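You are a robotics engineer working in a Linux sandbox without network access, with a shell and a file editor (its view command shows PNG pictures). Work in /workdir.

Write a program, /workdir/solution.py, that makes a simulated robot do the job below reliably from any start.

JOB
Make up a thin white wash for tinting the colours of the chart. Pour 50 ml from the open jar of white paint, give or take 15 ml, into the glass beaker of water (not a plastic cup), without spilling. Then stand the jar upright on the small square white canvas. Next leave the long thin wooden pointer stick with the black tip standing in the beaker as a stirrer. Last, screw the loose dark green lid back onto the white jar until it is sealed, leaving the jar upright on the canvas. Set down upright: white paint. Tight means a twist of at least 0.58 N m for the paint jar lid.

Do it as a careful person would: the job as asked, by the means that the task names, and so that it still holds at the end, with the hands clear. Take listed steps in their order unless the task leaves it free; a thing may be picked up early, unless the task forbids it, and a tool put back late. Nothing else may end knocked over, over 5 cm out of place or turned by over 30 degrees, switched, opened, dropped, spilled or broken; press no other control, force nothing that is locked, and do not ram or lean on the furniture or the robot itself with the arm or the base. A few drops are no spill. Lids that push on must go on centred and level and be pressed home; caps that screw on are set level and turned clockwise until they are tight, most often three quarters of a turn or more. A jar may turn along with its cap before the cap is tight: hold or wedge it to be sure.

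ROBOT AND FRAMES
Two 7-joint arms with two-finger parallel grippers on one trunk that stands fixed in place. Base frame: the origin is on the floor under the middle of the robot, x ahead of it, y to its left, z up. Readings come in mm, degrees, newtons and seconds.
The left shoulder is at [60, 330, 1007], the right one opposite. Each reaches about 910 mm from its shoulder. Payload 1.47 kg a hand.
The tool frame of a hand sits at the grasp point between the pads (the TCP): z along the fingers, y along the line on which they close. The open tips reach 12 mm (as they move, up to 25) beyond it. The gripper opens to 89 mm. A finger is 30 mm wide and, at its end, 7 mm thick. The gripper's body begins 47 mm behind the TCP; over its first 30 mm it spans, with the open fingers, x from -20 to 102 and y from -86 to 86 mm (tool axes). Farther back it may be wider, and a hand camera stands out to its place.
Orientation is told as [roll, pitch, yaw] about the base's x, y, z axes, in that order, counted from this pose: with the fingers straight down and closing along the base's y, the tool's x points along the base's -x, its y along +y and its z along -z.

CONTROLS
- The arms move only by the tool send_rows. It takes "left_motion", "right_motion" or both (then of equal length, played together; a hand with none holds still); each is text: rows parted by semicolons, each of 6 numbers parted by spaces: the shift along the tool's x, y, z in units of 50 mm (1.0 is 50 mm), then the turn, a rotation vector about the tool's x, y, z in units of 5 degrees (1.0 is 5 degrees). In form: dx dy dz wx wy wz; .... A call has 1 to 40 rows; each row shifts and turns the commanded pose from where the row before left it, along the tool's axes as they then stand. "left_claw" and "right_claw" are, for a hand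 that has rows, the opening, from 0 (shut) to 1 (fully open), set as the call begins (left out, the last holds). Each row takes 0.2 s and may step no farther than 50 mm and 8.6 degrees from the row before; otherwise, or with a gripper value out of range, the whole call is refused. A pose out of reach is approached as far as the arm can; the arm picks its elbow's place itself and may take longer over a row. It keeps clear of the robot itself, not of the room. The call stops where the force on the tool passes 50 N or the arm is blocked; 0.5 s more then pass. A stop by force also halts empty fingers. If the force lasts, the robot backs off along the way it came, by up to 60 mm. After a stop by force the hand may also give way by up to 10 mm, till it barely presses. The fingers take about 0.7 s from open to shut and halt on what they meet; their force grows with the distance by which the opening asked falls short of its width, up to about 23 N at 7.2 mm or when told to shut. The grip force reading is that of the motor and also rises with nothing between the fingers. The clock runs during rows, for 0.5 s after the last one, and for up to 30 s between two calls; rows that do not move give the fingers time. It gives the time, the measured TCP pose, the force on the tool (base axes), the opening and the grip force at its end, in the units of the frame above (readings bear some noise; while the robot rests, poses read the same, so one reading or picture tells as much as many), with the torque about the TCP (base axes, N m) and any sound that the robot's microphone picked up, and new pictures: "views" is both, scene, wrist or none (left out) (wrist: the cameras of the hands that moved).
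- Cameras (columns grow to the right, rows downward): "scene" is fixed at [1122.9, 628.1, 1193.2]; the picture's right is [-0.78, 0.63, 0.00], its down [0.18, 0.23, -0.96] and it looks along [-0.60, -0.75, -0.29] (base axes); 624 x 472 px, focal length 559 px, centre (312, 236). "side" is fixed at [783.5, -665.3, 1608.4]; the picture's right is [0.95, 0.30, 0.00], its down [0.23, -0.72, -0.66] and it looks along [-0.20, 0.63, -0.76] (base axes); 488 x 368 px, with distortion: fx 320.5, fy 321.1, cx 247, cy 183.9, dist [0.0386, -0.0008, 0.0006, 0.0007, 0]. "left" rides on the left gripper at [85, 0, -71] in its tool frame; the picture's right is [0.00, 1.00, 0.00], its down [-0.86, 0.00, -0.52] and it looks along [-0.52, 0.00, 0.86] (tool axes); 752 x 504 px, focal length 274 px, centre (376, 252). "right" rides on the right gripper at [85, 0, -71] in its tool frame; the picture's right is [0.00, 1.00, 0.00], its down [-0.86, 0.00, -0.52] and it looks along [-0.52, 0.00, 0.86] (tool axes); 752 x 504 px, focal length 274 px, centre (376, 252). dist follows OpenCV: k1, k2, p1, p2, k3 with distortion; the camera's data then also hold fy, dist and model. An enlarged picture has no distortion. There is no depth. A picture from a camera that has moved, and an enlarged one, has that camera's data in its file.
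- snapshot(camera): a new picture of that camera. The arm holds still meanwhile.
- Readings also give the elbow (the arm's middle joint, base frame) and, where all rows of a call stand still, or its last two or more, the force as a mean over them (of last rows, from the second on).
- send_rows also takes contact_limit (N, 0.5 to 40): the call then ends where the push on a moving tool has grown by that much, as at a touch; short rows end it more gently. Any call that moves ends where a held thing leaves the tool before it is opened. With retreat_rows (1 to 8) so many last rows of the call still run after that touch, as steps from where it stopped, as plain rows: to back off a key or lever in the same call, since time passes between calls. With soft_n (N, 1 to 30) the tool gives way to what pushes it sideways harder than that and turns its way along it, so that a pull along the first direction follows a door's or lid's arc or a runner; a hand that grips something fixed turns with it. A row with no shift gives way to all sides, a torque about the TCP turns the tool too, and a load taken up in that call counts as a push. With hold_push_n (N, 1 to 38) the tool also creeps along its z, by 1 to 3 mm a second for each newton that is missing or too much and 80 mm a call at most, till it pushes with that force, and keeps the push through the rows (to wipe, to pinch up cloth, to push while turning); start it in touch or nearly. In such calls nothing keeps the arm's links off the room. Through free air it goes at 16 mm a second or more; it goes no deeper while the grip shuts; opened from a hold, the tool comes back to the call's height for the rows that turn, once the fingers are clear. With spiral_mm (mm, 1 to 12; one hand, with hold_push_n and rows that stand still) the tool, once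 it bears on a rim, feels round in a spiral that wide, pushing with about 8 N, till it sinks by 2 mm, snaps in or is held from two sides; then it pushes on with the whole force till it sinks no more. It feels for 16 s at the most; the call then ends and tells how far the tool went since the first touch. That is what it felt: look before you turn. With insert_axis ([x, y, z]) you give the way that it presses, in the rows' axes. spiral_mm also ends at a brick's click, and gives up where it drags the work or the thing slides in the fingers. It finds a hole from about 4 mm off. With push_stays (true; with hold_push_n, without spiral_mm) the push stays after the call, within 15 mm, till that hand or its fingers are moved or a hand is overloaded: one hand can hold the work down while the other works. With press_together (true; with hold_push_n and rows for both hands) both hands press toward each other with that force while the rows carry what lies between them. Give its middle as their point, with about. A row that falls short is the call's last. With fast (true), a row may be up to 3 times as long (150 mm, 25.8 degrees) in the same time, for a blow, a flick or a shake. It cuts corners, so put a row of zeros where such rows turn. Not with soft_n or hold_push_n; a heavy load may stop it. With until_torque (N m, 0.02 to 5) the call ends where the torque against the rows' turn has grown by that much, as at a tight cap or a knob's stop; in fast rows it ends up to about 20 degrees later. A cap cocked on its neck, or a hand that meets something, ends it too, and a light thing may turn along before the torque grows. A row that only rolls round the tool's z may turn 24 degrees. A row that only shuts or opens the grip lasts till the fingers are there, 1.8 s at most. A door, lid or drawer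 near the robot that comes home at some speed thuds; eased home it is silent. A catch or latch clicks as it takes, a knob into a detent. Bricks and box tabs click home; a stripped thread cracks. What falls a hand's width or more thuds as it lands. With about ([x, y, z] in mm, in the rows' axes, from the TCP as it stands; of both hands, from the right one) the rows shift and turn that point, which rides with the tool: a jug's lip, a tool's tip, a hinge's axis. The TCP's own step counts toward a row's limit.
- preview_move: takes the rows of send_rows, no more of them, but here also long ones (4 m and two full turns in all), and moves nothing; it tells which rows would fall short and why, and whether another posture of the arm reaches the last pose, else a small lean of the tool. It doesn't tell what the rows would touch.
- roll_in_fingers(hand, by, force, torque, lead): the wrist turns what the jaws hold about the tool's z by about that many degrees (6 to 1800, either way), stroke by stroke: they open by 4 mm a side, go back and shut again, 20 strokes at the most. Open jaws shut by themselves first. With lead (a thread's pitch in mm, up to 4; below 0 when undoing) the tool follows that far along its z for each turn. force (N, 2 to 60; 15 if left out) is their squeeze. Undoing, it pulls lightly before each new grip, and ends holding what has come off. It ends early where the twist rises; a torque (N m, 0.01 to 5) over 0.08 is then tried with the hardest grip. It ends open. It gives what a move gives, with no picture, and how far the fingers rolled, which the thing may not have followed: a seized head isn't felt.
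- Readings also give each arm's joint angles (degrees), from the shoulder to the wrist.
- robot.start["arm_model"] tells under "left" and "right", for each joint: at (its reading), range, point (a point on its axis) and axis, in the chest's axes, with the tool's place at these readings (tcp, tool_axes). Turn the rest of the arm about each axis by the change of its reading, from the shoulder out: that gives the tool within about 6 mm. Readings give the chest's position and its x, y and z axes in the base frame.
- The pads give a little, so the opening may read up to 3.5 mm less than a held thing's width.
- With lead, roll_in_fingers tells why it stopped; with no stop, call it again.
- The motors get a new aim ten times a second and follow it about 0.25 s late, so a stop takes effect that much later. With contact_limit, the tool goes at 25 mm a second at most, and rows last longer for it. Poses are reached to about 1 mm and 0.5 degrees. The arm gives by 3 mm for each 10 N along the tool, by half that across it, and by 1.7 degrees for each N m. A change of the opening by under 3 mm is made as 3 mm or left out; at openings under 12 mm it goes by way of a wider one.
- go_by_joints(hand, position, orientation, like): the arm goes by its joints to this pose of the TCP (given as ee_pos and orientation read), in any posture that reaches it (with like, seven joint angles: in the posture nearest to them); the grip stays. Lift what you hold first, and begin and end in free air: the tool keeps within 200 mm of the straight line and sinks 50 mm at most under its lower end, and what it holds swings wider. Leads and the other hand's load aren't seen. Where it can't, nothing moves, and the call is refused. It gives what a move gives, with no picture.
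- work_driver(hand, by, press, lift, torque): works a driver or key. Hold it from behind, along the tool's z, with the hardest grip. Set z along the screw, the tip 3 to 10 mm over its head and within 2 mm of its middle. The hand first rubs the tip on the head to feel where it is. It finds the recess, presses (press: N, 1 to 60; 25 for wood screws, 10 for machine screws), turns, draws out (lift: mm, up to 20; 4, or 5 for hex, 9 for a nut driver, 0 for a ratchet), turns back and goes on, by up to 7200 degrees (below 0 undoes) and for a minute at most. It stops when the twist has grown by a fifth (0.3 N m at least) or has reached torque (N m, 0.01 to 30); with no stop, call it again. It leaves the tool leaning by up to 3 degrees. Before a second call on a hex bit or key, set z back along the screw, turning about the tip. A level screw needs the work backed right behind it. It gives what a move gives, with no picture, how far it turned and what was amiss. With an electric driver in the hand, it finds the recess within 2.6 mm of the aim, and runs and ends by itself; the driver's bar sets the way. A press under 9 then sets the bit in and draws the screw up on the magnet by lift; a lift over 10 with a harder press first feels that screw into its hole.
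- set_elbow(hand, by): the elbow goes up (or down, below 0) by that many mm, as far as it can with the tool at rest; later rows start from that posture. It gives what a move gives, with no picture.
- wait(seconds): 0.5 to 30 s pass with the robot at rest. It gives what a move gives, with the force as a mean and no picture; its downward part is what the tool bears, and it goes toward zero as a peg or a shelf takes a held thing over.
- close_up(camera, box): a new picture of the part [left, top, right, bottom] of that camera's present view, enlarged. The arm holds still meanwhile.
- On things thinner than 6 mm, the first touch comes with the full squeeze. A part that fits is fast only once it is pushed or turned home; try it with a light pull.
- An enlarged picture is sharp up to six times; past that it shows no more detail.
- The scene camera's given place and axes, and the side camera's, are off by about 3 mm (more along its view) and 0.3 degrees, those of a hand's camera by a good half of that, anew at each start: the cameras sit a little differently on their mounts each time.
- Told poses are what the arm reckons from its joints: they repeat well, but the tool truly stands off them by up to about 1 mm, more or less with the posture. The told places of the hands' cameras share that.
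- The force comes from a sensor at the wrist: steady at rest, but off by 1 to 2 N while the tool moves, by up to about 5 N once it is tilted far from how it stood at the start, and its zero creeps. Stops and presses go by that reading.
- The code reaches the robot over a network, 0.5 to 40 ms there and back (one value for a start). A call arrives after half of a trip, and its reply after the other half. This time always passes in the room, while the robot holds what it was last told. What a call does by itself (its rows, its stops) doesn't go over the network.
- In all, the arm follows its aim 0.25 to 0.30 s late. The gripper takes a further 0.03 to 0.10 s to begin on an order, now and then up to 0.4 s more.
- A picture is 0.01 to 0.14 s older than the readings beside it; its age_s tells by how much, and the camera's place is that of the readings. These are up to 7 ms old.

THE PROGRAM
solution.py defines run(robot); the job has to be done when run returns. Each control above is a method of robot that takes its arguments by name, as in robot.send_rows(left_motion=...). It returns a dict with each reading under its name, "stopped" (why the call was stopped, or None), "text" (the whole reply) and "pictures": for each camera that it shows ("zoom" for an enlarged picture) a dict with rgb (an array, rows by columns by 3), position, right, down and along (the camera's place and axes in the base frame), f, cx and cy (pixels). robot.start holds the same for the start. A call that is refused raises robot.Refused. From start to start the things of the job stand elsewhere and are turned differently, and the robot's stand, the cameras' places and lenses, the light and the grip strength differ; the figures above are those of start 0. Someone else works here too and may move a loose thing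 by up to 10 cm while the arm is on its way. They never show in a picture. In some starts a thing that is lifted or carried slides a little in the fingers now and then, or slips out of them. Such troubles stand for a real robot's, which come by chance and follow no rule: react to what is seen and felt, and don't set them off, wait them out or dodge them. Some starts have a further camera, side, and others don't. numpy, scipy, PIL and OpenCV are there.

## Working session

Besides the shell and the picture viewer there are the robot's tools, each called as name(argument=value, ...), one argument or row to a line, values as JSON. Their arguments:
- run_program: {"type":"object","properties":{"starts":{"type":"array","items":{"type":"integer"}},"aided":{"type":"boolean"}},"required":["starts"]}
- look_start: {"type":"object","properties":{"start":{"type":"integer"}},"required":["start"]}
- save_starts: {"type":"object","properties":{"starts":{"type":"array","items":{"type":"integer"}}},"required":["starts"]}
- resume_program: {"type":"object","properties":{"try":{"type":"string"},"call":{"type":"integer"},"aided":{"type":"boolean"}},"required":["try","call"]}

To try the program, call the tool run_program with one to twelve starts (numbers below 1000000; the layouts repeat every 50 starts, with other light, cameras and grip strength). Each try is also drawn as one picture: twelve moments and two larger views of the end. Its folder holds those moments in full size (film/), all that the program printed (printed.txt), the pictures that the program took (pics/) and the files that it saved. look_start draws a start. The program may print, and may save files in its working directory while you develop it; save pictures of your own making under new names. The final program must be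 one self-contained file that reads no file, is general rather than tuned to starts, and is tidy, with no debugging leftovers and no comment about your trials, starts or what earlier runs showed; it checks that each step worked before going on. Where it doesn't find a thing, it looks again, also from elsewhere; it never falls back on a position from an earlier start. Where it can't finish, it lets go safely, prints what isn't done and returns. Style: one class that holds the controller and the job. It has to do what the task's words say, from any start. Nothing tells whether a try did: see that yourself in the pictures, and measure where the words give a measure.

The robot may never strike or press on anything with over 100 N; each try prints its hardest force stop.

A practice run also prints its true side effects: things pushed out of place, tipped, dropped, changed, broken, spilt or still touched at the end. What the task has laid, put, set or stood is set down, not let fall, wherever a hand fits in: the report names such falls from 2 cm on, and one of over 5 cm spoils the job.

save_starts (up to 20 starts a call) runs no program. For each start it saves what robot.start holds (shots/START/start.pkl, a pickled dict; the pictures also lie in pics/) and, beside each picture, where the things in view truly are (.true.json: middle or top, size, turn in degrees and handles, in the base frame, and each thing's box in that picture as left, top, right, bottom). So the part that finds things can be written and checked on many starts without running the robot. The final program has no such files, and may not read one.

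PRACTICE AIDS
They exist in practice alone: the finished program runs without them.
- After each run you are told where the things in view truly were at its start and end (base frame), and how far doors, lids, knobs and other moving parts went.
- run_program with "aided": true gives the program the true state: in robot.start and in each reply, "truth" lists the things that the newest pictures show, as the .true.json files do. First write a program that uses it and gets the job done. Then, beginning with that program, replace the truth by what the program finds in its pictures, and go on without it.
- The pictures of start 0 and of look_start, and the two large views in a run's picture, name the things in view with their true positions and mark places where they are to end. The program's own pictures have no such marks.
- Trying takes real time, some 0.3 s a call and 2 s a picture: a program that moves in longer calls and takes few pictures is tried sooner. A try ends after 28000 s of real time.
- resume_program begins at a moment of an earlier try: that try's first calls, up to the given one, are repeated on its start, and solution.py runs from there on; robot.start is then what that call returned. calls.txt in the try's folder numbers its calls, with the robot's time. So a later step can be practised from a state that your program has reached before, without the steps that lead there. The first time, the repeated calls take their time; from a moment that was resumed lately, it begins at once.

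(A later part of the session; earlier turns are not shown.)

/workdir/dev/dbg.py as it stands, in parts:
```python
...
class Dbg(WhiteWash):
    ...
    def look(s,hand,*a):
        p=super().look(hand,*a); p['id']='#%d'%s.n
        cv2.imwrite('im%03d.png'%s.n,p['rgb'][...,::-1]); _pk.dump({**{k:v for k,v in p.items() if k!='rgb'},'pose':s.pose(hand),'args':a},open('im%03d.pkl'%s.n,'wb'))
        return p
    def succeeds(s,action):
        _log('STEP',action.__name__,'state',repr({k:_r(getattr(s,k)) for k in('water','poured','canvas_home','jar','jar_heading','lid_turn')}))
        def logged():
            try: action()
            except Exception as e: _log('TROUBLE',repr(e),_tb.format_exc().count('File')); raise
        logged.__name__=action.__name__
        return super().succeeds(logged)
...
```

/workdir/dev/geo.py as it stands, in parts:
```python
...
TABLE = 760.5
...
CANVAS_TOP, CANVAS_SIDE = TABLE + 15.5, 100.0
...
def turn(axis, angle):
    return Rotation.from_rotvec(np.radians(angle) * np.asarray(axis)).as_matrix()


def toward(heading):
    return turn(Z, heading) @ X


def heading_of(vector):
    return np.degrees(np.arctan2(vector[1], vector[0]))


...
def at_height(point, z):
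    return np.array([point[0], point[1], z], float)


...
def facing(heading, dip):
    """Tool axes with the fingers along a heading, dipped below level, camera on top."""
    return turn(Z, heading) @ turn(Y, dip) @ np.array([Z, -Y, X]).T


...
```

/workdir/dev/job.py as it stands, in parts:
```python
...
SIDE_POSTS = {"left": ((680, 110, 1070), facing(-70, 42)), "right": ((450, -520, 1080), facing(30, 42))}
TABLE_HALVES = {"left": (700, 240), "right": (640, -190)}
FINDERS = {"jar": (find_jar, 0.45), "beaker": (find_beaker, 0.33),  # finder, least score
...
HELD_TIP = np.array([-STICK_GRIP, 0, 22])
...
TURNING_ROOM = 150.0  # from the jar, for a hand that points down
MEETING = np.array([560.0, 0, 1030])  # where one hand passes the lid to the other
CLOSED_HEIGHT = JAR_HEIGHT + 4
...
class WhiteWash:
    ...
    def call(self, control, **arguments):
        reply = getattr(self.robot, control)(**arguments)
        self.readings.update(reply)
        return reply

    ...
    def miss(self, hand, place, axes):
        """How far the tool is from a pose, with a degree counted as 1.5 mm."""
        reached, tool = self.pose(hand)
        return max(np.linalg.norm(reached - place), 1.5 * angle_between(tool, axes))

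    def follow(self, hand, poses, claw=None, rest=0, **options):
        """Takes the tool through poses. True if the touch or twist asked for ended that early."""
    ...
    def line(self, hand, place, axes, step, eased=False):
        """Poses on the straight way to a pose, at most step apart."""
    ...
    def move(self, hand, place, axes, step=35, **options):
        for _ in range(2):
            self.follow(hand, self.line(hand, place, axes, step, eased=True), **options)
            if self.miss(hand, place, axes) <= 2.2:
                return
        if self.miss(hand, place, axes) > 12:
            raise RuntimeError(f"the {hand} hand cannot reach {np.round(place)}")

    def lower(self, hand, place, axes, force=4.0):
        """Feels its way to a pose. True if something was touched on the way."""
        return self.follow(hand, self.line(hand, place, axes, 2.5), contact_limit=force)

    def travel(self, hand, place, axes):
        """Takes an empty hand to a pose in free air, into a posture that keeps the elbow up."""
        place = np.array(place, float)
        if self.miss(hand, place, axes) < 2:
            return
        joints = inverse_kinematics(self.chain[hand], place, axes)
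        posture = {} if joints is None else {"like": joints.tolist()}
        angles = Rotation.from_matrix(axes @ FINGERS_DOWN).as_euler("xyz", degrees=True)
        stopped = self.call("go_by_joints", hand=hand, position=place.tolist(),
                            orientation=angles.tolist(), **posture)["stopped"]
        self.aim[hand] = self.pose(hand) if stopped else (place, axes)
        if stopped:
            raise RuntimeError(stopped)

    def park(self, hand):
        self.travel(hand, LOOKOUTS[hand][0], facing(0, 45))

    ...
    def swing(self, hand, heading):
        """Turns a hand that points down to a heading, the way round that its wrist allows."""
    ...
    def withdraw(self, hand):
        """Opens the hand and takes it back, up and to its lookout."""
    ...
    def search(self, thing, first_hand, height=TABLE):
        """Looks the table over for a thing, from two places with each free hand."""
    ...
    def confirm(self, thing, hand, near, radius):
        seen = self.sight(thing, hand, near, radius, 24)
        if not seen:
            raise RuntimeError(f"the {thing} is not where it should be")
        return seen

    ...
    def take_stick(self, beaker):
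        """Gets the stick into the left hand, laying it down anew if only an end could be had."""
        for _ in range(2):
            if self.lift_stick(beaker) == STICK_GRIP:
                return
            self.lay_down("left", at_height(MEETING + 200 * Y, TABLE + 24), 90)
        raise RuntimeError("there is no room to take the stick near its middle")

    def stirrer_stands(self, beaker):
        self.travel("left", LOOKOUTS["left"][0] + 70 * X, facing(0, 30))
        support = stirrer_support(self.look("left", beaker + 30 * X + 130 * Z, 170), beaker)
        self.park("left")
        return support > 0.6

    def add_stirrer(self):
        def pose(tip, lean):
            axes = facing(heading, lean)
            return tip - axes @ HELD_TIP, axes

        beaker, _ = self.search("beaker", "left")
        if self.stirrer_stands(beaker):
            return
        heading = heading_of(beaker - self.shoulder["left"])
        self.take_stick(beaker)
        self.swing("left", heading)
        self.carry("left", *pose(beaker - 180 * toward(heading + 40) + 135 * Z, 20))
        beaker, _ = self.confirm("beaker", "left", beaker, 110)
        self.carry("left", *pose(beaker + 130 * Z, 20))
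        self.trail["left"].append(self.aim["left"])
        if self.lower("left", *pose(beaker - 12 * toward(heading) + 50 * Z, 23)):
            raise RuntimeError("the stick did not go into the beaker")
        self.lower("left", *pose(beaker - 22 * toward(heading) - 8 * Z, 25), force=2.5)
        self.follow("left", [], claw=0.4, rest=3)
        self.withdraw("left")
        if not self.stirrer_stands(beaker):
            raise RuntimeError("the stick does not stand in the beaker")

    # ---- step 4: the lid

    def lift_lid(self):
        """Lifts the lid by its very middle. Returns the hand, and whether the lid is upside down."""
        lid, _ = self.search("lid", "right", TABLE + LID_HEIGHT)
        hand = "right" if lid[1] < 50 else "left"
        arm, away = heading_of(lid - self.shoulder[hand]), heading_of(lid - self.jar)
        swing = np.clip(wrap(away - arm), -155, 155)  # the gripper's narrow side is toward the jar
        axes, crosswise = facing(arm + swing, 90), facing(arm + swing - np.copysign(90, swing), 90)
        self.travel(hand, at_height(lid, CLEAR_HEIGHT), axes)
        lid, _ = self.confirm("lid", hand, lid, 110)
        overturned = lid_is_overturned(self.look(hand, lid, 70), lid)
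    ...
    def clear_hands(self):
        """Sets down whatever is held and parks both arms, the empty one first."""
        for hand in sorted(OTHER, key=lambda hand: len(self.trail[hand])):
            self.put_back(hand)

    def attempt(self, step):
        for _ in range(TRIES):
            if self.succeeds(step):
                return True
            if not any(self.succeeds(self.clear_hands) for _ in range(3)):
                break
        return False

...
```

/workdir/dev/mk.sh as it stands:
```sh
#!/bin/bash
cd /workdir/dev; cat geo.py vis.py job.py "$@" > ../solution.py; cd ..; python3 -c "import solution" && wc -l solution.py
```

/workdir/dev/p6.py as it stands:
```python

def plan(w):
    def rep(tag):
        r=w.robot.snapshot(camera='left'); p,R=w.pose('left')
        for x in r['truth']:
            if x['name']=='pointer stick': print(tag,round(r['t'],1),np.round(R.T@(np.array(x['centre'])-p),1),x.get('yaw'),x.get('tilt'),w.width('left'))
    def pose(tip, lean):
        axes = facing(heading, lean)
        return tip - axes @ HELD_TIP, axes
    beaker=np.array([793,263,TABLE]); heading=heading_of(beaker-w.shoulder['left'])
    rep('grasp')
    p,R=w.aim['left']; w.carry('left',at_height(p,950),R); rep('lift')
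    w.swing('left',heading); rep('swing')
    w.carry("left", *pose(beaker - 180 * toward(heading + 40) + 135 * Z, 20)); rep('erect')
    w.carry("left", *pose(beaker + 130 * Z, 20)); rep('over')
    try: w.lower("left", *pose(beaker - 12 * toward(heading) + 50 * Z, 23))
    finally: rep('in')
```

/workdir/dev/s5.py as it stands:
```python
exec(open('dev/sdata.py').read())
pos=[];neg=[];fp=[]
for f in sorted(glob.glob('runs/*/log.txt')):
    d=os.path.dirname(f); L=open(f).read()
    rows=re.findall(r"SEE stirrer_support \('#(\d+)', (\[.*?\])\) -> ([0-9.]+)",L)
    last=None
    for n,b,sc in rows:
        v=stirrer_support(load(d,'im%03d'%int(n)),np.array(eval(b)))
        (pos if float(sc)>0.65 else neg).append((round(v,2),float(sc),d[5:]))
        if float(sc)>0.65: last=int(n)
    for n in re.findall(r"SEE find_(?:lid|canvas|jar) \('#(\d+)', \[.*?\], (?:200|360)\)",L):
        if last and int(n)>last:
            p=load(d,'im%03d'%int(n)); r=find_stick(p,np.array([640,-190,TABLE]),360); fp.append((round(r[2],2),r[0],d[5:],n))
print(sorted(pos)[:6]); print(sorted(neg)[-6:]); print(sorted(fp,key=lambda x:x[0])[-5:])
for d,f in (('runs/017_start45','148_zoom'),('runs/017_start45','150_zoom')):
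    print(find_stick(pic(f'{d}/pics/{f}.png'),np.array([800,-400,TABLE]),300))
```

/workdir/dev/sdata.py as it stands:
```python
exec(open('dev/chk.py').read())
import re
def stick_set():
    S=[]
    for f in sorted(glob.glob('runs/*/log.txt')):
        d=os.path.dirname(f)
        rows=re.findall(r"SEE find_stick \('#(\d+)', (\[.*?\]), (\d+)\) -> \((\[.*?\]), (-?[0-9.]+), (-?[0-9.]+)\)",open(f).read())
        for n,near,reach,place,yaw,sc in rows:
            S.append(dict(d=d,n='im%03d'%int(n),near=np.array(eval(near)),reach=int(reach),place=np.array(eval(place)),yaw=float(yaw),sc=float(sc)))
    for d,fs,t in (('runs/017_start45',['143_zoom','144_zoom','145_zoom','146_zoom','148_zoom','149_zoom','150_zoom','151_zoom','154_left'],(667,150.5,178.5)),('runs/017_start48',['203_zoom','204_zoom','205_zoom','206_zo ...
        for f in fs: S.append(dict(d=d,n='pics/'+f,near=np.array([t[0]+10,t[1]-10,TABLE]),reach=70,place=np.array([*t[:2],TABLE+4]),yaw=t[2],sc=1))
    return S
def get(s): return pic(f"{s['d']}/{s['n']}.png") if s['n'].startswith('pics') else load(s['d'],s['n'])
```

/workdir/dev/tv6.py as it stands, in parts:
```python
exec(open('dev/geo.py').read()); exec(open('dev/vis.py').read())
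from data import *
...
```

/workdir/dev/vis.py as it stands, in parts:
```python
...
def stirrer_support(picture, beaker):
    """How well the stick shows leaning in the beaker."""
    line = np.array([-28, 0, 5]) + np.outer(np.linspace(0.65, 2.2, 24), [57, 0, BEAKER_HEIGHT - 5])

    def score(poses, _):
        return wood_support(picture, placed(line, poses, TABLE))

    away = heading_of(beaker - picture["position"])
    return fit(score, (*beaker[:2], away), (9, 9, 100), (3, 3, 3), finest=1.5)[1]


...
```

resume_program(
  try="022_start106",
  call=94,
  aided=true,
)

```text
start 106: the program ran to its end; ended at 110 s after 3 calls; force stops 0; side effects: pointer is still touched; picture: runs/023_start106/film.png
truly, at the start (base frame, mm): white paint jar middle [670.0, 0.0, 824.0], turned -90.0 degrees; brush water pot middle [793.0, 263.0, 809.0], turned -5.0 degrees; mini canvas middle [669.0, -211.0, 768.0], turned -85.0 degrees; pointer stick middle [606.0, 144.0, 765.0], turned 8.0 degrees; paint jar lid middle [540.0, -100.0, 771.0], turned -90.0 degrees; pencil middle [520.0, -330.0, 764.0], turned -84.0 degrees
truly, at the end (base frame, mm): white paint jar middle [669.0, -215.0, 839.0], turned -122.0 degrees; brush water pot middle [793.0, 263.0, 809.0], turned -5.0 degrees; mini canvas middle [669.0, -211.0, 768.0], turned -85.0 degrees; pointer stick middle [606.0, 146.0, 765.0], turned 8.0 degrees; masking tape strip middle [561.0, 75.0, 761.0], turned -90.0 degrees; masking tape strip middle [586.0, 75.0, 761.0], turned -90.0 degrees; masking tape strip middle [536.0, 75.0, 761.0], turned -90.0 degrees; masking tape strip middle [612.0, 75.0, 761.0], turned -90.0 degrees; long tape strip middle [654.0, 130.0, 761.0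], turned -90.0 degrees; masking tape strip middle [511.0, 75.0, 761.0], turned -90.0 degrees; masking tape strip middle [637.0, 75.0, 761.0], turned -90.0 degrees; long tape strip middle [654.0, 81.0, 761.0], turned -90.0 degrees; taped chart of green mixes middle [584.0, 241.0, 761.0], turned -90.0 degrees; masking tape strip middle [486.0, 75.0, 761.0], turned -90.0 degrees; masking tape strip middle [662.0, 75.0, 761.0], turned -90.0 degrees; masking tape strip middle [688.0, 76.0, 761.0], turned -90.0 degrees
truly, parts that move: ochre tube lid turns from 0 (shut) to 150 (open) degrees: -0 at the start, -0 to -0 on the way, -0 at the end; lemon tube lid turns from 0 (shut) to 150 (open) degrees: -0 at the start, -0 to -0 on the way, -0 at the end; magenta tube lid turns from 0 (shut) to 150 (open) degrees: 0 at the start, 0 to 0 on the way, 0 at the end; paint scale tare button slides from 0 (shut) to 2 (open) mm: -0 at the start, -0 to -0 on the way, -0 at the end
EXC
```

```bash
cd /workdir; tail -6 runs/023_start106/log.txt | cut -c1-200; sed -i "s/round(r\['t'\],1),np.round(R.T@(np.array(x\['centre'\])-p),1),x.get('yaw'),x.get('tilt'),/round(r['t'],1),np.round(R.T@(np.array(x['centre'])-p),1) if 'centre' in x else x,x.get('yaw'),x.get('tilt'),/" dev/p6.py; sed -n 1,8p runs/023_start106/log.txt | cut -c1-200
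```

```text
  File "solution.py", line 1242, in rep
    if x['name']=='pointer stick': print(tag,round(r['t'],1),np.round(R.T@(np.array(x['centre'])-p),1),x.get('yaw'),x.get('tilt'),w.width('left'))
                                                   ~^^^^^
KeyError: 't'

0 109.8 END real 5.04 turn 0.0
0 109.8 EXC Traceback (most recent call last):
  File "solution.py", line 1234, in run
    try: plan(w)
         ~~~~^^^
  File "solution.py", line 1247, in plan
    rep('grasp')
    ~~~^^^^^^^^^
  File "solution.py", line 1242, in rep
```

```bash
cd /workdir; sed -i "s/round(r\['t'\],1)/round(w.readings['t'],1)/" dev/p6.py; bash dev/mk.sh dbg.py p6.py
```

```text
1253 solution.py
```

resume_program(
  try="022_start106",
  call=94,
  aided=true,
)

```text
start 106: the program ran to its end; ended at 133 s after 14 calls; force stops 0; side effects: pointer is still touched; picture: runs/024_start106/film.png
truly, at the start (base frame, mm): white paint jar middle [670.0, 0.0, 824.0], turned -90.0 degrees; brush water pot middle [793.0, 263.0, 809.0], turned -5.0 degrees; mini canvas middle [669.0, -211.0, 768.0], turned -85.0 degrees; pointer stick middle [606.0, 144.0, 765.0], turned 8.0 degrees; paint jar lid middle [540.0, -100.0, 771.0], turned -90.0 degrees; pencil middle [520.0, -330.0, 764.0], turned -84.0 degrees
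truly, at the end (base frame, mm): white paint jar middle [669.0, -215.0, 839.0], turned -122.0 degrees; brush water pot middle [793.0, 263.0, 809.0], turned -5.0 degrees; mini canvas middle [669.0, -211.0, 768.0], turned -85.0 degrees; pointer stick middle [834.0, 260.0, 932.0], turned 175.0 degrees; magenta tube lid middle [850.0, 239.0, 790.0], turned to 0.0 degrees (shut 0.0, open 150.0); ochre tube lid middle [857.0, 320.0, 783.0], turned to -0.0 degrees (shut 0.0, open 150.0); magenta paint tube middle [948.0, 235.0, 777.0], turned 88.0 degrees; taped chart of red mixes middle [758.0, 242.0, 761.0], turned -90.0 degrees; ochre paint tube middle [935.0, 317.0, 773.0], turned 88.0 degrees; lemon tube lid middle [872.0, 390.0, 783.0], turned to -0.0 degrees (shut 0.0, open 150.0); lemon paint tube middle [950.0, 388.0, 773.0], turned 89.0 degrees; masking tape strip middle [811.0, 76.0, 761.0], turned -90.0 degrees; masking tape strip middle [786.0, 76.0, 761.0], turned -90.0 degrees; masking tape strip middle [762.0, 76.0, 761.0], turned -90.0 degrees; masking tape strip middle [737.0, 76.0, 761.0], turned -90.0 degrees; yellow paint jar middle [935.0, 485.0, 796.0], turned -90.0 degrees
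truly, parts that move: magenta tube lid turns from 0 (shut) to 150 (open) degrees: 0 at the start, 0 to 0 on the way, 0 at the end; ochre tube lid turns from 0 (shut) to 150 (open) degrees: -0 at the start, -0 to -0 on the way, -0 at the end; lemon tube lid turns from 0 (shut) to 150 (open) degrees: -0 at the start, -0 to -0 on the way, -0 at the end
grasp 109.8 [-35.9   0.9  23.2] 8.0 1 6.8
lift 112.2 [-35.7  -0.3  23.7] 8.0 1 6.8
swing 119.8 [-35.4   0.   23.6] 175.0 1 6.8
erect 123.2 [-35.7  -0.4  23.5] 175.0 71 6.8
over 125.8 [-36.3  -0.7  23.5] 175.0 71 6.8
in 133.0 [-36.6  -0.4  23.8] 175.0 68 6.8
```

```bash
cd /workdir; python3 - <<'E'
s=open('dev/job.py').read()
a=s.index('    def stirrer_stands'); b=s.index('    # ---- step 4')
s=s[:a]+'''    def stirrer_stands(self, beaker):
        """Looks from two sides, since a stick that leans toward the camera hardly shows."""
        for hand, post in STIRRER_POSTS.items():
            self.travel(hand, *post)
            support = stirrer_support(self.look(hand, beaker + 130 * Z, 180), beaker)
            self.park(hand)
            if support > 0.6:
                return True
        return False

    def add_stirrer(self):
        def pose(tip, height):
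            return tip + height * Z - axes @ HELD_TIP, axes

        beaker, _ = self.search("beaker", "left")
        if self.stirrer_stands(beaker):
            return
        heading = heading_of(beaker - self.shoulder["left"])
        axes = facing(heading, -5)  # so that the stick's weight draws it into the fingers
        aside = beaker - 180 * toward(heading + 40)
        self.take_stick(beaker)
        self.swing("left", heading)
        self.carry("left", *pose(aside, 30))
        beaker, _ = self.confirm("beaker", "left", beaker, 110)
        for tip in (aside, beaker):
            self.carry("left", *pose(tip, 135))
        self.trail["left"].append(self.aim["left"])
        foot = beaker - 19 * toward(heading)
        if self.lower("left", *pose(beaker, 60)) or not self.lower("left", *pose(foot, -12), force=2.5):
            raise RuntimeError("the stick did not get to the bottom of the beaker")

        grip = self.aim["left"][0] - foot
        leans = [turn(toward(heading + 90), angle) for angle in range(2, 30, 2)]
        self.follow("left", [(foot + lean @ grip + Z, lean @ axes) for lean in leans], contact_limit=4)
        self.follow("left", [], claw=0.4, rest=3)
        self.withdraw("left")
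        if not self.stirrer_stands(beaker):
            raise RuntimeError("the stick does not stand in the beaker")

'''+s[b:]
s=s.replace('TABLE_HALVES =','STIRRER_POSTS = {"left": ((540, 250, 1080), facing(0, 30)), "right": ((640, -20, 1080), facing(60, 30))}\nTABLE_HALVES =')
open('dev/job.py','w').write(s)
s=open('dev/vis.py').read()
s=s.replace('(9, 9, 100), (3, 3, 3)','(9, 9, 156), (3, 3, 3)')
open('dev/vis.py','w').write(s)
E
bash dev/mk.sh; sed -i 's/^    for n in re.findall(r"SEE find_(?:lid/    for n in [] and re.findall(r"SEE find_(?:lid/' dev/s5.py; python3 dev/s5.py | head -2; grep -h -A1 "lower<add_stirrer" runs/016_start3[68]/log.txt runs/014_start7*/log.txt | sed -E 's/, /,/g' | cut -c1-170 | head -20
cat > dev/p4.py <<'E'

DROPS=[(4,0.75),(5,1.0),(6,0.5),(6,1.0)]
def plan(w):
    w.clear_hands(); w.jar,_=w.search('jar','right',CANVAS_TOP)
    real=w.carry
    for nth,share in DROPS:
        def carry(hand,place,axes,step=25):
            if len(w.trail[hand])+1==nth and abs(axes[2,2])<0.6:
                poses=w.line(hand,place,axes,step,eased=True); k=int(share*len(poses))
                w.trail[hand].append(w.aim[hand]); w.follow(hand,poses[:k]); w.follow(hand,poses[k:k+1],claw=0.2,rest=2); w.follow(hand,[],claw=0,rest=1)
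                raise RuntimeError('test drop %s %s'%(nth,share))
            real(hand,place,axes,step)
        w.carry=carry
        w.succeeds(w.add_stirrer); w.succeeds(w.clear_hands); w.look('left')
        print(w.T.get('pointer stick'),w.T.get('brush water pot'))
    w.carry=real
    print(w.attempt(w.add_stirrer))
E
bash dev/mk.sh dbg.py p4.py; grep -n "" runs/022_start106/calls.txt | sed -n 74,84p | tr '\n' '|'
```

```text
1177 solution.py
[(0.75, 0.75, '007_start0'), (0.79, 0.79, '007_start5'), (0.87, 0.87, '007_start13'), (0.97, 0.99, '011_start66'), (0.98, 1.0, '014_start53'), (0.99, 0.99, '016_start38')]
[(0.28, 0.2, '020_start45'), (0.29, 0.17, '018_start45'), (0.3, 0.33, '016_start38'), (0.31, 0.35, '007_start3'), (0.36, 0.44, '011_start67'), (0.37, 0.44, '011_start67')]
145 195.0 lower<add_stirrer L [885.3,326.7,974.8] h-0/d23 j [5,50,-15,78,-30,-17,38] F [-0.1,0.2,0.4] [0.03,0.1,0.03] w 6.9
146 199.9 lower<add_stirrer L [881.2,326.2,927.9] h-0/d25 j [7,54,-18,79,-27,-20,37] F [-0.1,0.1,1.3] [0.03,0.09,0.03] w 6.9
146 199.9   TEXT ["stopped in row 22 (left hand): the force on the tool changed by as much as was asked; the commanded pose now lies on the row's line,as far along as t"]
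--
140 200.6 lower<add_stirrer L [809.6,446.4,973.6] h9/d23 j [-27,38,20,81,-152,4,139] F [0.3,-0.4,-0.2] [0.03,-0.01,0.06] w 6.8
141 205.0 lower<add_stirrer L [807.0,445.6,930.0] h9/d25 j [-30,41,23,83,-154,8,139] F [0.2,-0.5,0.8] [0.02,-0.02,0.07] w 6.8
141 205.0   TEXT ["stopped in row 20 (left hand): the force on the tool changed by as much as was asked; the commanded pose now lies on the row's line,as far along as t"]
--
129 177.7 lower<add_stirrer L [866.0,324.2,975.5] h-0/d23 j [11,48,-23,84,-32,-22,44] F [0.2,-0.5,1.3] [0.01,0.2,0.09] w 6.8
130 182.2 lower<add_stirrer L [864.7,324.5,931.5] h-0/d25 j [11,52,-24,84,-30,-23,43] F [0.6,-0.5,2.4] [0.03,0.26,0.1] w 6.8
130 182.2   TEXT ["stopped in row 20 (left hand): the force on the tool changed by as much as was asked; the commanded pose now lies on the row's line,as far along as t"]
--
104 133.6 lower<add_stirrer L [765.1,224.3,974.2] h-9/d23 j [-21,30,32,95,-156,11,142] F [0.3,-0.3,-0.3] [0.01,-0.03,0.01] w 6.7
105 138.4 lower<add_stirrer L [762.8,224.9,927.8] h-9/d24 j [-21,34,32,97,-159,14,143] F [0.5,-0.3,0.1] [-0.01,-0.03,0.01] w 6.7
105 138.4   TEXT ["stopped in row 22 (left hand): the force on the tool changed by as much as was asked; the commanded pose now lies on the row's line,as far along as t"]
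--
159 218.9 lower<add_stirrer L [875.7,167.9,974.4] h-12/d23 j [13,51,-9,77,-22,-16,26] F [0.0,0.2,0.2] [0.0,0.03,-0.02] w 6.8
160 223.1 lower<add_stirrer L [871.9,168.2,933.6] h-11/d24 j [14,54,-10,78,-20,-18,26] F [0.1,0.2,0.9] [0.04,-0.01,0.0] w 6.8
160 223.1   TEXT ["stopped in row 18 (left hand): the force on the tool changed by as much as was asked; the commanded pose now lies on the row's line,as far along as t"]
1264 solution.py
74:74 82.5 s send_rows|75:75 83.8 s send_rows|76:76 85.6 s send_rows|77:77 87.8 s go_by_joints|78:78 90.5 s go_by_joints|79:79 90.5 s close_up|80:80 90.8 s close_up|81:81 91.1 s close_up|82:82 94.5 s go_by_joints|83:83 94.5 s close_up|84:84 97.6 s go_by_joints|
```

resume_program(
  try="022_start106",
  call=79,
  aided=true,
)

```text
start 106: the program ran to its end; ended at 352 s after 158 calls; force stops 0; side effects: none; picture: runs/025_start106/film.png
truly, at the start (base frame, mm): white paint jar middle [670.0, 0.0, 824.0], turned -90.0 degrees; brush water pot middle [793.0, 263.0, 809.0], turned -5.0 degrees; mini canvas middle [669.0, -211.0, 768.0], turned -85.0 degrees; pointer stick middle [606.0, 144.0, 765.0], turned 8.0 degrees; paint jar lid middle [540.0, -100.0, 771.0], turned -90.0 degrees; pencil middle [520.0, -330.0, 764.0], turned -84.0 degrees
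truly, at the end (base frame, mm): white paint jar middle [669.0, -215.0, 839.0], turned -122.0 degrees; brush water pot middle [793.0, 263.0, 809.0], turned -5.0 degrees; mini canvas middle [669.0, -211.0, 768.0], turned -85.0 degrees; pointer stick middle [838.0, 259.0, 880.0], turned 175.0 degrees; pencil middle [520.0, -330.0, 764.0], turned -84.0 degrees; eraser middle [565.0, -320.0, 766.0], turned -102.0 degrees; taped chart of green mixes middle [584.0, 241.0, 761.0], turned -90.0 degrees; masking tape strip middle [487.0, 75.0, 761.0], turned -90.0 degrees; masking tape strip middle [511.0, 75.0, 761.0], turned -90.0 degrees; masking tape strip middle [537.0, 75.0, 761.0], turned -90.0 degrees; masking tape strip middle [561.0, 75.0, 761.0], turned -90.0 degrees; masking tape strip middle [587.0, 75.0, 761.0], turned -90.0 degrees; long tape strip middle [654.0, 130.0, 761.0], turned -90.0 degrees; masking tape strip middle [612.0, 75.0, 761.0], turned -90.0 degrees; paint jar lid middle [540.0, -100.0, 771.0], turned -90.0 degrees; masking tape strip middle [637.0, 75.0, 761.0], turned -90.0 degrees
truly, parts that move: ochre tube lid turns from 0 (shut) to 150 (open) degrees: -0 at the start, -0 to -0 on the way, -0 at the end; lemon tube lid turns from 0 (shut) to 150 (open) degrees: -0 at the start, -0 to -0 on the way, -0 at the end; magenta tube lid turns from 0 (shut) to 150 (open) degrees: 0 at the start, 0 to 0 on the way, 0 at the end; paint scale tare button slides from 0 (shut) to 2 (open) mm: -0 at the start, -0 to -0 on the way, -0 at the end
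add_stirrer: test drop 4 0.75
([734.0, 150.0, 765.0], 175.0, 0) ([793.0, 263.0, 809.0], -5.0, 0)
add_stirrer: it found no way there; nothing moved
([734.0, 150.0, 765.0], 175.0, 0) ([793.0, 263.0, 809.0], -5.0, 0)
add_stirrer: stopped in row 7 (left hand): the held thing left the tool; the commanded pose is now the measured one
([729.0, 146.0, 765.0], 177.0, 1) ([793.0, 263.0, 809.0], -5.0, 0)
add_stirrer: test drop 6 1.0
([623.0, 322.0, 765.0], -31.0, 135) ([793.0, 263.0, 809.0], -5.0, 0)
True
```

```bash
cd /workdir; f=runs/025_start106/log.txt; grep -B4 -A3 "no way there" $f | sed -E 's/, /,/g' | cut -c1-150; echo; grep -B7 -A1 "TEXT.*left the tool" $f | sed -E 's/, /,/g' | cut -c1-150; echo; grep -B9 "test drop 6" $f | sed -E 's/, /,/g' | cut -c1-150; echo; tail -32 $f | grep -v TRUTH | sed -E 's/, /,/g' | cut -c1-150; grep -o "stirrer_support.*" $f | grep -o -- "-> [0-9.]*" | tr '\n' ' '
```

```text
36 143.3   SEE stirrer_support ('#36',[797.0,265.0,760.5]) -> 0.16 0.1s
37 146.5 travel<park<stirrer_stands L [470.1,250.2,1079.7] h-0/d45 j [14,-41,-1,153,-22,25,29] F [0.2,0.3,0.5] [-0.04,0.06,-0.02] w 88.8
38 149.5 travel<stirrer_stands<add_stirrer R [640.2,-19.7,1080.4] h60/d30 j [10,31,-1,75,-116,-48,95] F [0.3,1.3,-0.2] [-0.08,0.01,-0.05] w 88.8
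39 149.5   SEE stirrer_support ('#39',[797.0,265.0,760.5]) -> 0.18 0.1s
40 149.5 TROUBLE Refused('it found no way there; nothing moved') 9
40 149.5 STEP clear_hands state {'water': None,'poured': 0.0,'canvas_home': None,'jar': [669.2,-216.8,776.0],'jar_heading': None,'lid_turn': 0.0}
41 150.4 release<withdraw<put_back L [470.0,249.7,1080.1] h-0/d45 j [14,-41,-1,153,-22,25,29] F [0.2,0.6,0.2] [-0.07,0.02,-0.05] w 88.8
42 151.2 release<withdraw<put_back R [640.4,-19.9,1080.1] h60/d30 j [10,31,-1,75,-116,-48,95] F [0.3,1.3,0.0] [-0.09,0.02,-0.04] w 88.8

58 174.6   SEE find_stick ('#58',[736.5,148.5,764.5],24) -> ([735.8,149.3,764.5],175.75,1.0) 0.1s
59 176.1 move<lift_stick<take_stick L [622.6,156.7,794.1] h176/d90 j [16,35,2,98,-1,47,-166] F [0.4,0.2,0.3] [-0.04,0.06,0.01] w 35.6
60 178.0 lower<lift_stick<take_stick L [623.1,156.7,786.0] h176/d90 j [16,36,2,98,-2,46,-166] F [0.0,0.6,0.9] [-0.06,0.03,0.01] w 35.6
60 178.0   TEXT ["stopped in row 6 (left hand): the force on the tool changed by as much as was asked; the commanded pose now lies on the row's line,a
61 178.8 move<lift_stick<take_stick L [623.1,156.4,788.2] h176/d90 j [16,35,2,98,-2,46,-166] F [0.2,0.1,0.3] [-0.03,0.04,0.01] w 35.6
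62 179.9 grasp<lift_stick<take_stick L [621.9,155.8,788.3] h176/d90 j [16,35,2,98,-2,46,-166] F [0.2,-0.1,0.4] [0.0,0.05,0.02] w 6.8
63 181.6 move<carry<carry L [622.3,155.5,906.8] h176/d90 j [14,26,3,93,-2,62,-166] F [-0.1,0.5,0.7] [-0.08,0.02,0.01] w 0.0
63 181.6   TEXT ['stopped in row 7 (left hand): the held thing left the tool; the commanded pose is now the measured one']
63 181.6 TROUBLE RuntimeError('stopped in row 7 (left hand): the held thing left the tool; the commanded pose is now the measured one') 8

110 261.2 move<carry<carry L [560.4,57.9,949.9] h-5/d90 j [35,20,-8,94,3,66,22] F [0.0,0.3,0.4] [-0.04,0.01,0.01] w 6.8
111 265.4 move<carry<carry L [612.1,165.6,958.0] h-5/d-5 j [46,12,-23,142,-159,69,175] F [0.0,0.3,0.2] [0.0,-0.03,-0.04] w 6.8
112 265.4   TRUTH pointer stick [638.0,164.0,930.0] -4.0 95
112 265.4   SEE find_beaker ('#112',[797.0,265.0,760.5],24) -> ([797.0,265.0,760.5],0.0,0.49) 0.2s
113 267.5 move<carry<carry L [611.7,165.9,1063.1] h-5/d-5 j [45,-5,-23,140,-158,53,163] F [0.1,0.2,-0.4] [-0.01,-0.11,-0.03] w 6.8
114 269.7 carry<add_stirrer L [733.5,249.9,1063.4] h-4/d-5 j [3,13,5,118,-175,46,175] F [-0.2,0.4,-0.1] [0.0,-0.07,-0.03] w 6.8
114 269.7   TEXT ['left hand out of reach,approached as far as the arm can: row 8 (row 8: joint 5,7 at its end (1 is at the shoulder); short by 11.0 m
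115 270.9 carry<add_stirrer L [733.3,249.7,1063.4] h-4/d-5 j [3,13,5,118,-175,46,175] F [-0.2,0.3,0.0] [-0.01,-0.06,-0.02] w 17.9
116 271.8 carry<add_stirrer L [733.3,249.7,1063.4] h-4/d-5 j [3,13,5,118,-175,46,175] F [-0.3,0.3,0.0] [-0.01,-0.06,-0.03] w 0.0
116 271.8 TROUBLE RuntimeError('test drop 6 1.0') 3

132 295.2   SEE find_stick ('#132',[620.5,324.1,764.5],24) -> ([622.9,319.0,764.5],-30.5,0.98) 0.1s
133 296.8 move<lift_stick<take_stick L [592.0,337.4,860.4] h149/d90 j [-1,19,0,111,0,50,148] F [0.2,0.3,0.3] [-0.05,0.04,0.0] w 35.6
134 296.8   SEE find_stick ('#134',[622.9,319.0,764.5],24) -> ([622.9,319.0,764.5],-30.75,0.99) 0.1s
135 298.4 move<lift_stick<take_stick L [592.0,336.8,793.9] h149/d90 j [0,26,0,114,0,41,148] F [0.2,0.1,0.2] [-0.03,0.04,0.02] w 35.6
136 300.1 lower<lift_stick<take_stick L [592.5,337.3,785.8] h149/d90 j [0,26,0,114,0,40,148] F [0.3,0.0,0.9] [0.0,0.06,0.01] w 35.6
136 300.1   TEXT ["stopped in row 6 (left hand): the force on the tool changed by as much as was asked; the commanded pose now lies on the row's line,
137 300.9 move<lift_stick<take_stick L [591.5,337.4,788.0] h150/d90 j [0,26,-1,114,0,40,149] F [-0.1,0.1,0.1] [-0.01,-0.01,0.01] w 35.6
138 302.1 grasp<lift_stick<take_stick L [591.5,337.4,788.1] h150/d90 j [0,26,-1,114,0,40,149] F [-0.2,0.2,0.5] [-0.03,0.0,0.01] w 6.8
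139 304.4 move<carry<lift_stick L [591.5,336.8,950.3] h150/d90 j [1,12,-2,104,0,63,149] F [0.2,0.2,0.4] [-0.04,0.03,0.01] w 6.8
140 308.0 move<carry<swing L [591.1,336.9,949.8] h73/d90 j [-5,13,4,104,-1,63,73] F [0.6,0.1,0.1] [-0.01,0.1,0.0] w 6.8
141 311.6 move<carry<swing L [591.4,337.3,949.6] h-5/d90 j [-11,13,11,104,-3,63,-3] F [0.1,0.3,0.2] [-0.04,0.02,0.0] w 6.8
142 317.1 move<carry<add_stirrer L [612.8,165.1,957.8] h-5/d-5 j [65,53,-44,136,28,-78,29] F [0.3,0.5,0.3] [0.0,-0.02,-0.07] w 6.8
143 317.1   SEE find_beaker ('#143',[797.0,265.0,760.5],24) -> ([796.0,265.0,760.5],0.0,0.5) 0.2s
144 319.3 move<carry<add_stirrer L [612.4,164.9,1063.0] h-5/d-5 j [74,33,-55,140,21,-68,18] F [0.3,0.4,0.5] [0.0,0.01,-0.04] w 6.8
145 321.8 move<carry<add_stirrer L [758.5,269.2,1062.7] h-5/d-5 j [42,48,-51,112,1,-63,35] F [0.0,0.3,-0.5] [-0.01,-0.11,-0.03] w 6.8
146 328.4 lower<add_stirrer L [758.7,269.2,988.4] h-5/d-5 j [39,59,-47,109,8,-69,36] F [0.1,0.4,0.1] [0.0,-0.04,-0.04] w 6.8
147 334.2 lower<add_stirrer L [744.2,270.3,931.0] h-5/d-5 j [37,65,-43,109,13,-74,34] F [0.4,0.4,1.1] [0.01,-0.08,-0.03] w 6.8
147 334.2   TEXT ["stopped in row 26 (left hand): the force on the tool changed by as much as was asked; the commanded pose now lies on the row's line
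148 337.5 add_stirrer L [804.4,265.7,935.1] h-5/d15 j [33,54,-43,102,-12,-46,41] F [0.1,0.5,2.8] [-0.02,0.01,-0.05] w 6.8
148 337.5   TEXT ["stopped in row 12 (left hand): the force on the tool changed by as much as was asked; the commanded pose now lies on the row's line
149 339.1 add_stirrer L [804.2,265.8,935.3] h-5/d15 j [33,54,-43,102,-12,-46,41] F [0.2,0.7,0.5] [-0.02,0.03,-0.08] w 36.0
150 340.2 release<withdraw<add_stirrer L [804.2,265.8,935.3] h-5/d15 j [33,54,-43,102,-12,-46,41] F [0.2,0.7,0.4] [-0.02,0.02,-0.08] w 88.8
151 341.6 withdraw<add_stirrer L [745.5,271.1,950.3] h-5/d15 j [39,45,-46,118,-12,-52,36] F [0.2,0.4,0.0] [-0.03,-0.03,-0.04] w 88.8
152 343.0 withdraw<add_stirrer L [707.3,274.1,960.9] h-5/d15 j [44,40,-49,127,-12,-55,35] F [0.4,0.4,0.3] [-0.03,0.0,-0.05] w 88.8
153 345.5 travel<park<withdraw L [469.6,250.3,1079.8] h-0/d45 j [14,-41,-1,153,-23,26,30] F [0.2,0.2,0.4] [-0.03,0.05,-0.01] w 88.8
154 348.6 travel<stirrer_stands<add_stirrer L [539.9,250.2,1079.8] h-0/d30 j [30,-16,1,138,95,-26,-79] F [-0.4,0.3,-0.3] [-0.01,-0.06,-0.01] w 88.8
155 348.6   SEE stirrer_support ('#155',[796.0,265.0,760.5]) -> 1.0 0.1s
156 351.7 travel<park<stirrer_stands L [469.7,249.7,1080.1] h0/d45 j [14,-41,0,153,-23,26,30] F [0.4,0.3,0.3] [-0.03,0.06,-0.02] w 88.8
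156 351.7 END real 808.69 turn 0.0
-> 0.15 -> 0.17 -> 0.16 -> 0.18 -> 0.16 -> 0.17 -> 0.18 -> 0.18 -> 0.15 -> 0.19 -> 1.0 
```

```bash
cd /workdir; python3 - <<'E'
s=open('dev/job.py').read()
a=s.index('        heading = heading_of(beaker - self.shoulder["left"])\n        axes = facing(heading, -5)'); b=s.index('        self.follow("left", [], claw=0.4, rest=3)')
s=s[:a]+'''        heading = heading_of(beaker - self.shoulder["left"]) + 22  # keeps the wrist off its stops
        axes = facing(heading, -5)  # the stick's weight then draws it into the fingers
        self.take_stick(beaker)
        self.swing("left", heading)
        self.carry("left", *pose(FREE_SPOT, 30))
        beaker, _ = self.confirm("beaker", "left", beaker, 110)
        for tip in (FREE_SPOT, beaker):
            self.carry("left", *pose(tip, 135))
        self.trail["left"].append(self.aim["left"])
        foot = beaker - 16 * toward(heading)
        if self.lower("left", *pose(foot, 55)) or not self.lower("left", *pose(foot, -12), force=2.5):
            raise RuntimeError("the stick did not get to the bottom of the beaker")

        grip = self.aim["left"][0] + 3 * Z - foot
        leans = [turn(toward(heading + 90), angle) for angle in range(2, 30, 2)]
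        self.follow("left", [(foot + lean @ grip, lean @ axes) for lean in leans], contact_limit=4)
'''+s[b:]
s=s.replace('MEETING = np','FREE_SPOT = np.array([570.0, 90, TABLE])  # with room all round for the stick\nMEETING = np')
s=s.replace('at_height(MEETING + 200 * Y, TABLE + 24), 90)','FREE_SPOT + [0, 110, 24], 90)')
s=s.replace('"right": ((640, -20, 1080), facing(60, 30))','"right": ((620, -120, 1080), facing(55, 45))')
s=s.replace('''        stopped = self.call("go_by_joints", hand=hand, position=place.tolist(),
                            orientation=angles.tolist(), **posture)["stopped"]
''','''        stopped = self.call("go_by_joints", hand=hand, position=place.tolist(),
                            orientation=angles.tolist(), **posture)["stopped"]
''')
open('dev/job.py','w').write(s)
E
grep -c "no way there" runs/*/printed.txt | grep -v ":0"; grep -n "travel<park<stirrer_stands R" -A3 runs/025_start106/log.txt | sed -n 1,4p | cut -c1-150;  grep -n -A6 "^42 " runs/025_start106/log.txt | cut -c1-150
```

```text
runs/015_start36/printed.txt:5
runs/015_start38/printed.txt:5
runs/018_start45/printed.txt:6
runs/025_start106/printed.txt:1
20:12 106.4 travel<park<stirrer_stands R [449.9, -330.4, 1080.2] h-0/d45 j [0, -49, 0, 158, 0, 26, 0] F [0.9, 0.0, 0.2] [0.03, 0.11, 0.0] w 88.8
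21-13 106.4   SEE find_stick ('#13', [700.0, 240.0, 760.5], 200) -> ([605.0, 145.6, 764.5], 8.0, 0.87) 0.9s
22-14 106.4   SEE find_stick ('#14', [605.0, 145.6, 764.5], 70) -> ([608.4, 146.1, 764.5], 8.0, 1.0) 0.1s
23-15 111.8 travel<lift_stick<take_stick L [573.0, 141.2, 900.9] h-172/d90 j [21, 18, -1, 105, 0, 57, -152] F [-0.2, 0.4, 0.4] [-0.07, -0.02, 0.01] w 
55:42 151.2 release<withdraw<put_back R [640.4, -19.9, 1080.1] h60/d30 j [10, 31, -1, 75, -116, -48, 95] F [0.3, 1.3, 0.0] [-0.09, 0.02, -0.04] w 88.8
56-43 154.2 travel<park<withdraw R [449.5, -330.0, 1080.4] h-0/d45 j [0, -49, 0, 158, 0, 26, 0] F [1.2, -0.3, 0.5] [0.06, 0.18, 0.04] w 88.8
57-44 154.2 STEP add_stirrer state {'water': None, 'poured': 0.0, 'canvas_home': None, 'jar': [669.2, -216.8, 776.0], 'jar_heading': None, 'lid_turn':
58-45 154.2   SEE find_beaker ('#45', [700.0, 240.0, 760.5], 200) -> ([796.0, 265.0, 760.5], 0.0, 0.48) 0.2s
59-46 154.2   SEE find_beaker ('#46', [796.0, 265.0, 760.5], 70) -> ([796.0, 265.0, 760.5], 0.0, 0.51) 0.2s
60-47 157.9 travel<stirrer_stands<add_stirrer L [540.0, 249.4, 1080.3] h-0/d30 j [29, -16, 1, 138, 94, -26, -78] F [0.3, 0.1, 0.0] [-0.02, -0.01, -0.0
61-48 157.9   SEE stirrer_support ('#48', [796.0, 265.0, 760.5]) -> 0.16 0.1s
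```

```bash
cd /workdir; cat > dev/p7.py <<'E'

def plan(w):
    w.clear_hands(); w.jar,_=w.search('jar','right',CANVAS_TOP)
    for (bx,by),start,h0 in (((735,165),(570,90),188),((860,165),(620,140),188),((740,455),(590,340),150),((850,400),(520,90),188),((870,300),(560,55),-90)):
        beaker=np.array([bx,by,TABLE]); heading = heading_of(beaker - w.shoulder["left"]) + 22; axes=facing(heading,-5)
        pose=lambda tip,height:(tip + height * Z - axes @ HELD_TIP, axes)
        w.travel('left',(*start,950),facing(h0,90)); w.swing('left',heading); out=[]
        foot = beaker - 16 * toward(heading)
        for tip,h in ((FREE_SPOT,30),(FREE_SPOT,135),(beaker,135),(foot,10)):
            w.move('left',*pose(tip,h),step=25); out.append((np.round(w.readings['left_joint angles']).astype(int).tolist(),round(w.miss('left',*pose(tip,h)))))
        grip = w.aim["left"][0] + 3 * Z - foot
        P=[(foot + lean @ grip, lean @ axes) for lean in [turn(toward(heading + 90), angle) for angle in range(2, 30, 2)]]
        s=w.follow("left", P, contact_limit=4); out.append((np.round(w.readings['left_joint angles']).astype(int).tolist(),round(w.miss('left',*P[-1])),s))
        w.withdraw('left'); print(bx,by,str(out).replace(' ',''))
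    print(w.attempt(w.add_stirrer))
E
bash dev/mk.sh dbg.py p7.py
```

```text
1262 solution.py
```

resume_program(
  try="022_start106",
  call=79,
)

```text
start 106: the program ran to its end; ended at 337 s after 102 calls; force stops 0; side effects: none; picture: runs/026_start106/film.png
truly, at the start (base frame, mm): white paint jar middle [670.0, 0.0, 824.0], turned -90.0 degrees; brush water pot middle [793.0, 263.0, 809.0], turned -5.0 degrees; mini canvas middle [669.0, -211.0, 768.0], turned -85.0 degrees; pointer stick middle [606.0, 144.0, 765.0], turned 8.0 degrees; paint jar lid middle [540.0, -100.0, 771.0], turned -90.0 degrees; pencil middle [520.0, -330.0, 764.0], turned -84.0 degrees
truly, at the end (base frame, mm): white paint jar middle [669.0, -215.0, 839.0], turned -122.0 degrees; brush water pot middle [794.0, 263.0, 809.0], turned -6.0 degrees; mini canvas middle [669.0, -211.0, 768.0], turned -85.0 degrees; pointer stick middle [835.0, 281.0, 880.0], turned -155.0 degrees; pencil middle [520.0, -330.0, 764.0], turned -84.0 degrees; eraser middle [565.0, -320.0, 766.0], turned -102.0 degrees; taped chart of green mixes middle [584.0, 241.0, 761.0], turned -90.0 degrees; masking tape strip middle [486.0, 75.0, 761.0], turned -90.0 degrees; masking tape strip middle [511.0, 75.0, 761.0], turned -90.0 degrees; masking tape strip middle [536.0, 75.0, 761.0], turned -90.0 degrees; masking tape strip middle [561.0, 75.0, 761.0], turned -90.0 degrees; masking tape strip middle [586.0, 75.0, 761.0], turned -90.0 degrees; long tape strip middle [654.0, 130.0, 761.0], turned -90.0 degrees; masking tape strip middle [612.0, 75.0, 761.0], turned -90.0 degrees; paint jar lid middle [540.0, -100.0, 771.0], turned -90.0 degrees; masking tape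 strip middle [637.0, 75.0, 761.0], turned -90.0 degrees
truly, parts that move: magenta tube lid turns from 0 (shut) to 150 (open) degrees: 0 at the start, 0 to 0 on the way, 0 at the end; ochre tube lid turns from 0 (shut) to 150 (open) degrees: -0 at the start, -0 to -0 on the way, -0 at the end; lemon tube lid turns from 0 (shut) to 150 (open) degrees: -0 at the start, -0 to -0 on the way, -0 at the end
735 165 [([72,14,-23,141,-120,76,160],1),([70,-4,-22,141,-120,72,143],0),([57,16,-35,118,-138,50,157],1),([56,30,-31,122,-137,62,172],1),([42,37,-34,93,-118,12,145],1,False)]
860 165 [([80,16,-31,139,-116,75,160],1),([80,-3,-31,140,-118,74,142],0),([46,40,-38,86,-130,34,159],0),([47,50,-35,91,-132,46,170],1),([20,58,-17,58,-78,13,100],0,False)]
740 455 [([31,30,28,120,-102,104,145],0),([29,16,29,120,-99,98,134],1),([-3,12,3,120,-140,56,151],1),([-1,26,4,125,-144,72,162],1),([-10,31,2,97,-121,26,132],1,False)]
850 400 [([65,24,-11,125,-97,86,150],1),([65,10,-11,126,-99,86,136],0),([26,33,-30,93,-134,40,157],1),([27,44,-27,98,-136,52,168],1),([6,53,-20,67,-87,12,110],2,False)]
870 300 [([71,20,-19,131,-104,81,154],1),([71,5,-19,132,-106,80,139],1),([35,38,-34,88,-131,36,157],1),([36,48,-31,93,-134,48,168],1),([11,56,-17,61,-83,14,104],1,False)]
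True
```

```bash
cd /workdir; tail -22 runs/026_start106/log.txt | sed -E 's/, /,/g' | cut -c1-140 | head -16; grep -c "force on the tool" runs/026_start106/log.txt; grep -o "stirrer_support.*" runs/026_start106/log.txt
```

```text
81 284.6 move<lift_stick<take_stick L [571.0,139.6,788.3] h-172/d90 j [20,28,0,110,0,42,-152] F [0.4,0.1,0.4] [-0.02,0.06,0.01] w 35.2
82 285.8 grasp<lift_stick<take_stick L [571.1,139.6,788.3] h-172/d90 j [20,28,0,110,0,42,-152] F [0.3,0.0,0.4] [-0.01,0.06,0.02] w 6.8
83 288.1 move<carry<lift_stick L [570.6,139.9,949.3] h-172/d90 j [19,15,2,101,-1,64,-151] F [0.5,0.2,0.2] [-0.03,0.08,0.01] w 6.8
84 292.3 move<carry<swing L [570.9,140.5,949.4] h-78/d90 j [26,15,-6,101,2,64,-59] F [0.5,0.4,0.5] [-0.06,0.09,0.01] w 6.8
85 296.5 move<carry<swing L [570.9,139.9,949.8] h17/d90 j [37,16,-18,101,5,64,34] F [0.0,-0.2,0.3] [0.03,0.0,0.0] w 6.8
86 300.7 move<carry<add_stirrer L [533.9,78.0,957.9] h17/d-5 j [65,18,-13,134,-108,82,155] F [-0.1,0.4,-0.1] [-0.01,-0.04,-0.07] w 6.8
87 300.7   SEE find_beaker ('#87',[797.0,265.0,760.5],24) -> ([798.0,266.0,760.5],0.0,0.46) 0.2s
88 302.9 move<carry<add_stirrer L [533.8,79.3,1062.1] h17/d-5 j [64,2,-13,135,-109,79,140] F [0.1,0.7,0.1] [0.0,-0.02,-0.09] w 6.8
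89 306.3 move<carry<add_stirrer L [762.9,255.0,1062.1] h17/d-5 j [40,23,-30,108,-137,46,158] F [0.1,0.5,0.5] [-0.03,0.03,-0.06] w 6.8
90 313.4 lower<add_stirrer L [747.0,249.9,981.4] h17/d-5 j [40,30,-27,113,-138,56,165] F [0.3,0.6,0.1] [-0.01,-0.01,-0.07] w 6.8
91 318.4 lower<add_stirrer L [748.0,250.0,931.9] h17/d-5 j [40,37,-26,112,-138,59,170] F [0.1,0.5,0.7] [-0.01,-0.04,-0.06] w 6.8
91 318.4   TEXT ["stopped in row 22 (left hand): the force on the tool changed by as much as was asked; the commanded pose now lies on the r
92 322.5 add_stirrer L [829.3,276.2,931.7] h17/d23 j [24,43,-26,83,-108,12,133] F [-0.9,1.1,1.9] [0.05,0.13,-0.06] w 6.8
93 324.0 add_stirrer L [830.1,275.6,930.9] h17/d23 j [24,43,-26,82,-108,12,133] F [0.4,0.4,0.4] [-0.05,0.06,-0.03] w 36.0
94 325.2 release<withdraw<add_stirrer L [830.2,275.6,930.9] h17/d23 j [24,43,-26,82,-108,12,133] F [0.4,0.4,0.4] [-0.05,0.06,-0.02] w 88.8
95 326.8 withdraw<add_stirrer L [777.3,259.5,954.3] h17/d23 j [31,32,-28,97,-112,16,137] F [0.5,0.0,0.1] [-0.02,0.03,0.03] w 88.8
2
stirrer_support ('#68', [797.0, 265.0, 760.5]) -> 0.15 0.1s
stirrer_support ('#71', [797.0, 265.0, 760.5]) -> 0.2 0.1s
stirrer_support ('#99', [798.0, 266.0, 760.5]) -> 1.0 0.1s
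```

```bash
cd /workdir; sed -i 's/for angle in range(2, 30, 2)\]/for angle in range(2, 27, 2)]/; s/self.shoulder\["left"\]) + 22  # keeps/self.shoulder["left"]) + 25  # keeps/' dev/job.py; cat > dev/p5.py <<'E'

def plan(w):
    real=lid_is_overturned; done=[0]; pl=w.pass_lid
    def passing(g): pl(g); done[0]+=1; print('passed by',g)
    w.pass_lid=passing
    def fake(*a):
        r=real(*a); print('overturned',r); return r or not done[0]
    globals()['lid_is_overturned']=fake
    w.clear_hands(); w.jar,_=w.search('jar','right',CANVAS_TOP); w.jar_heading=heading_of(w.jar-w.shoulder['left'])+9
    print(w.attempt(w.add_stirrer), w.attempt(w.close_jar), w.lid_torque, w.lid_turn)
E
bash dev/mk.sh dbg.py p5.py
```

```text
1257 solution.py
```

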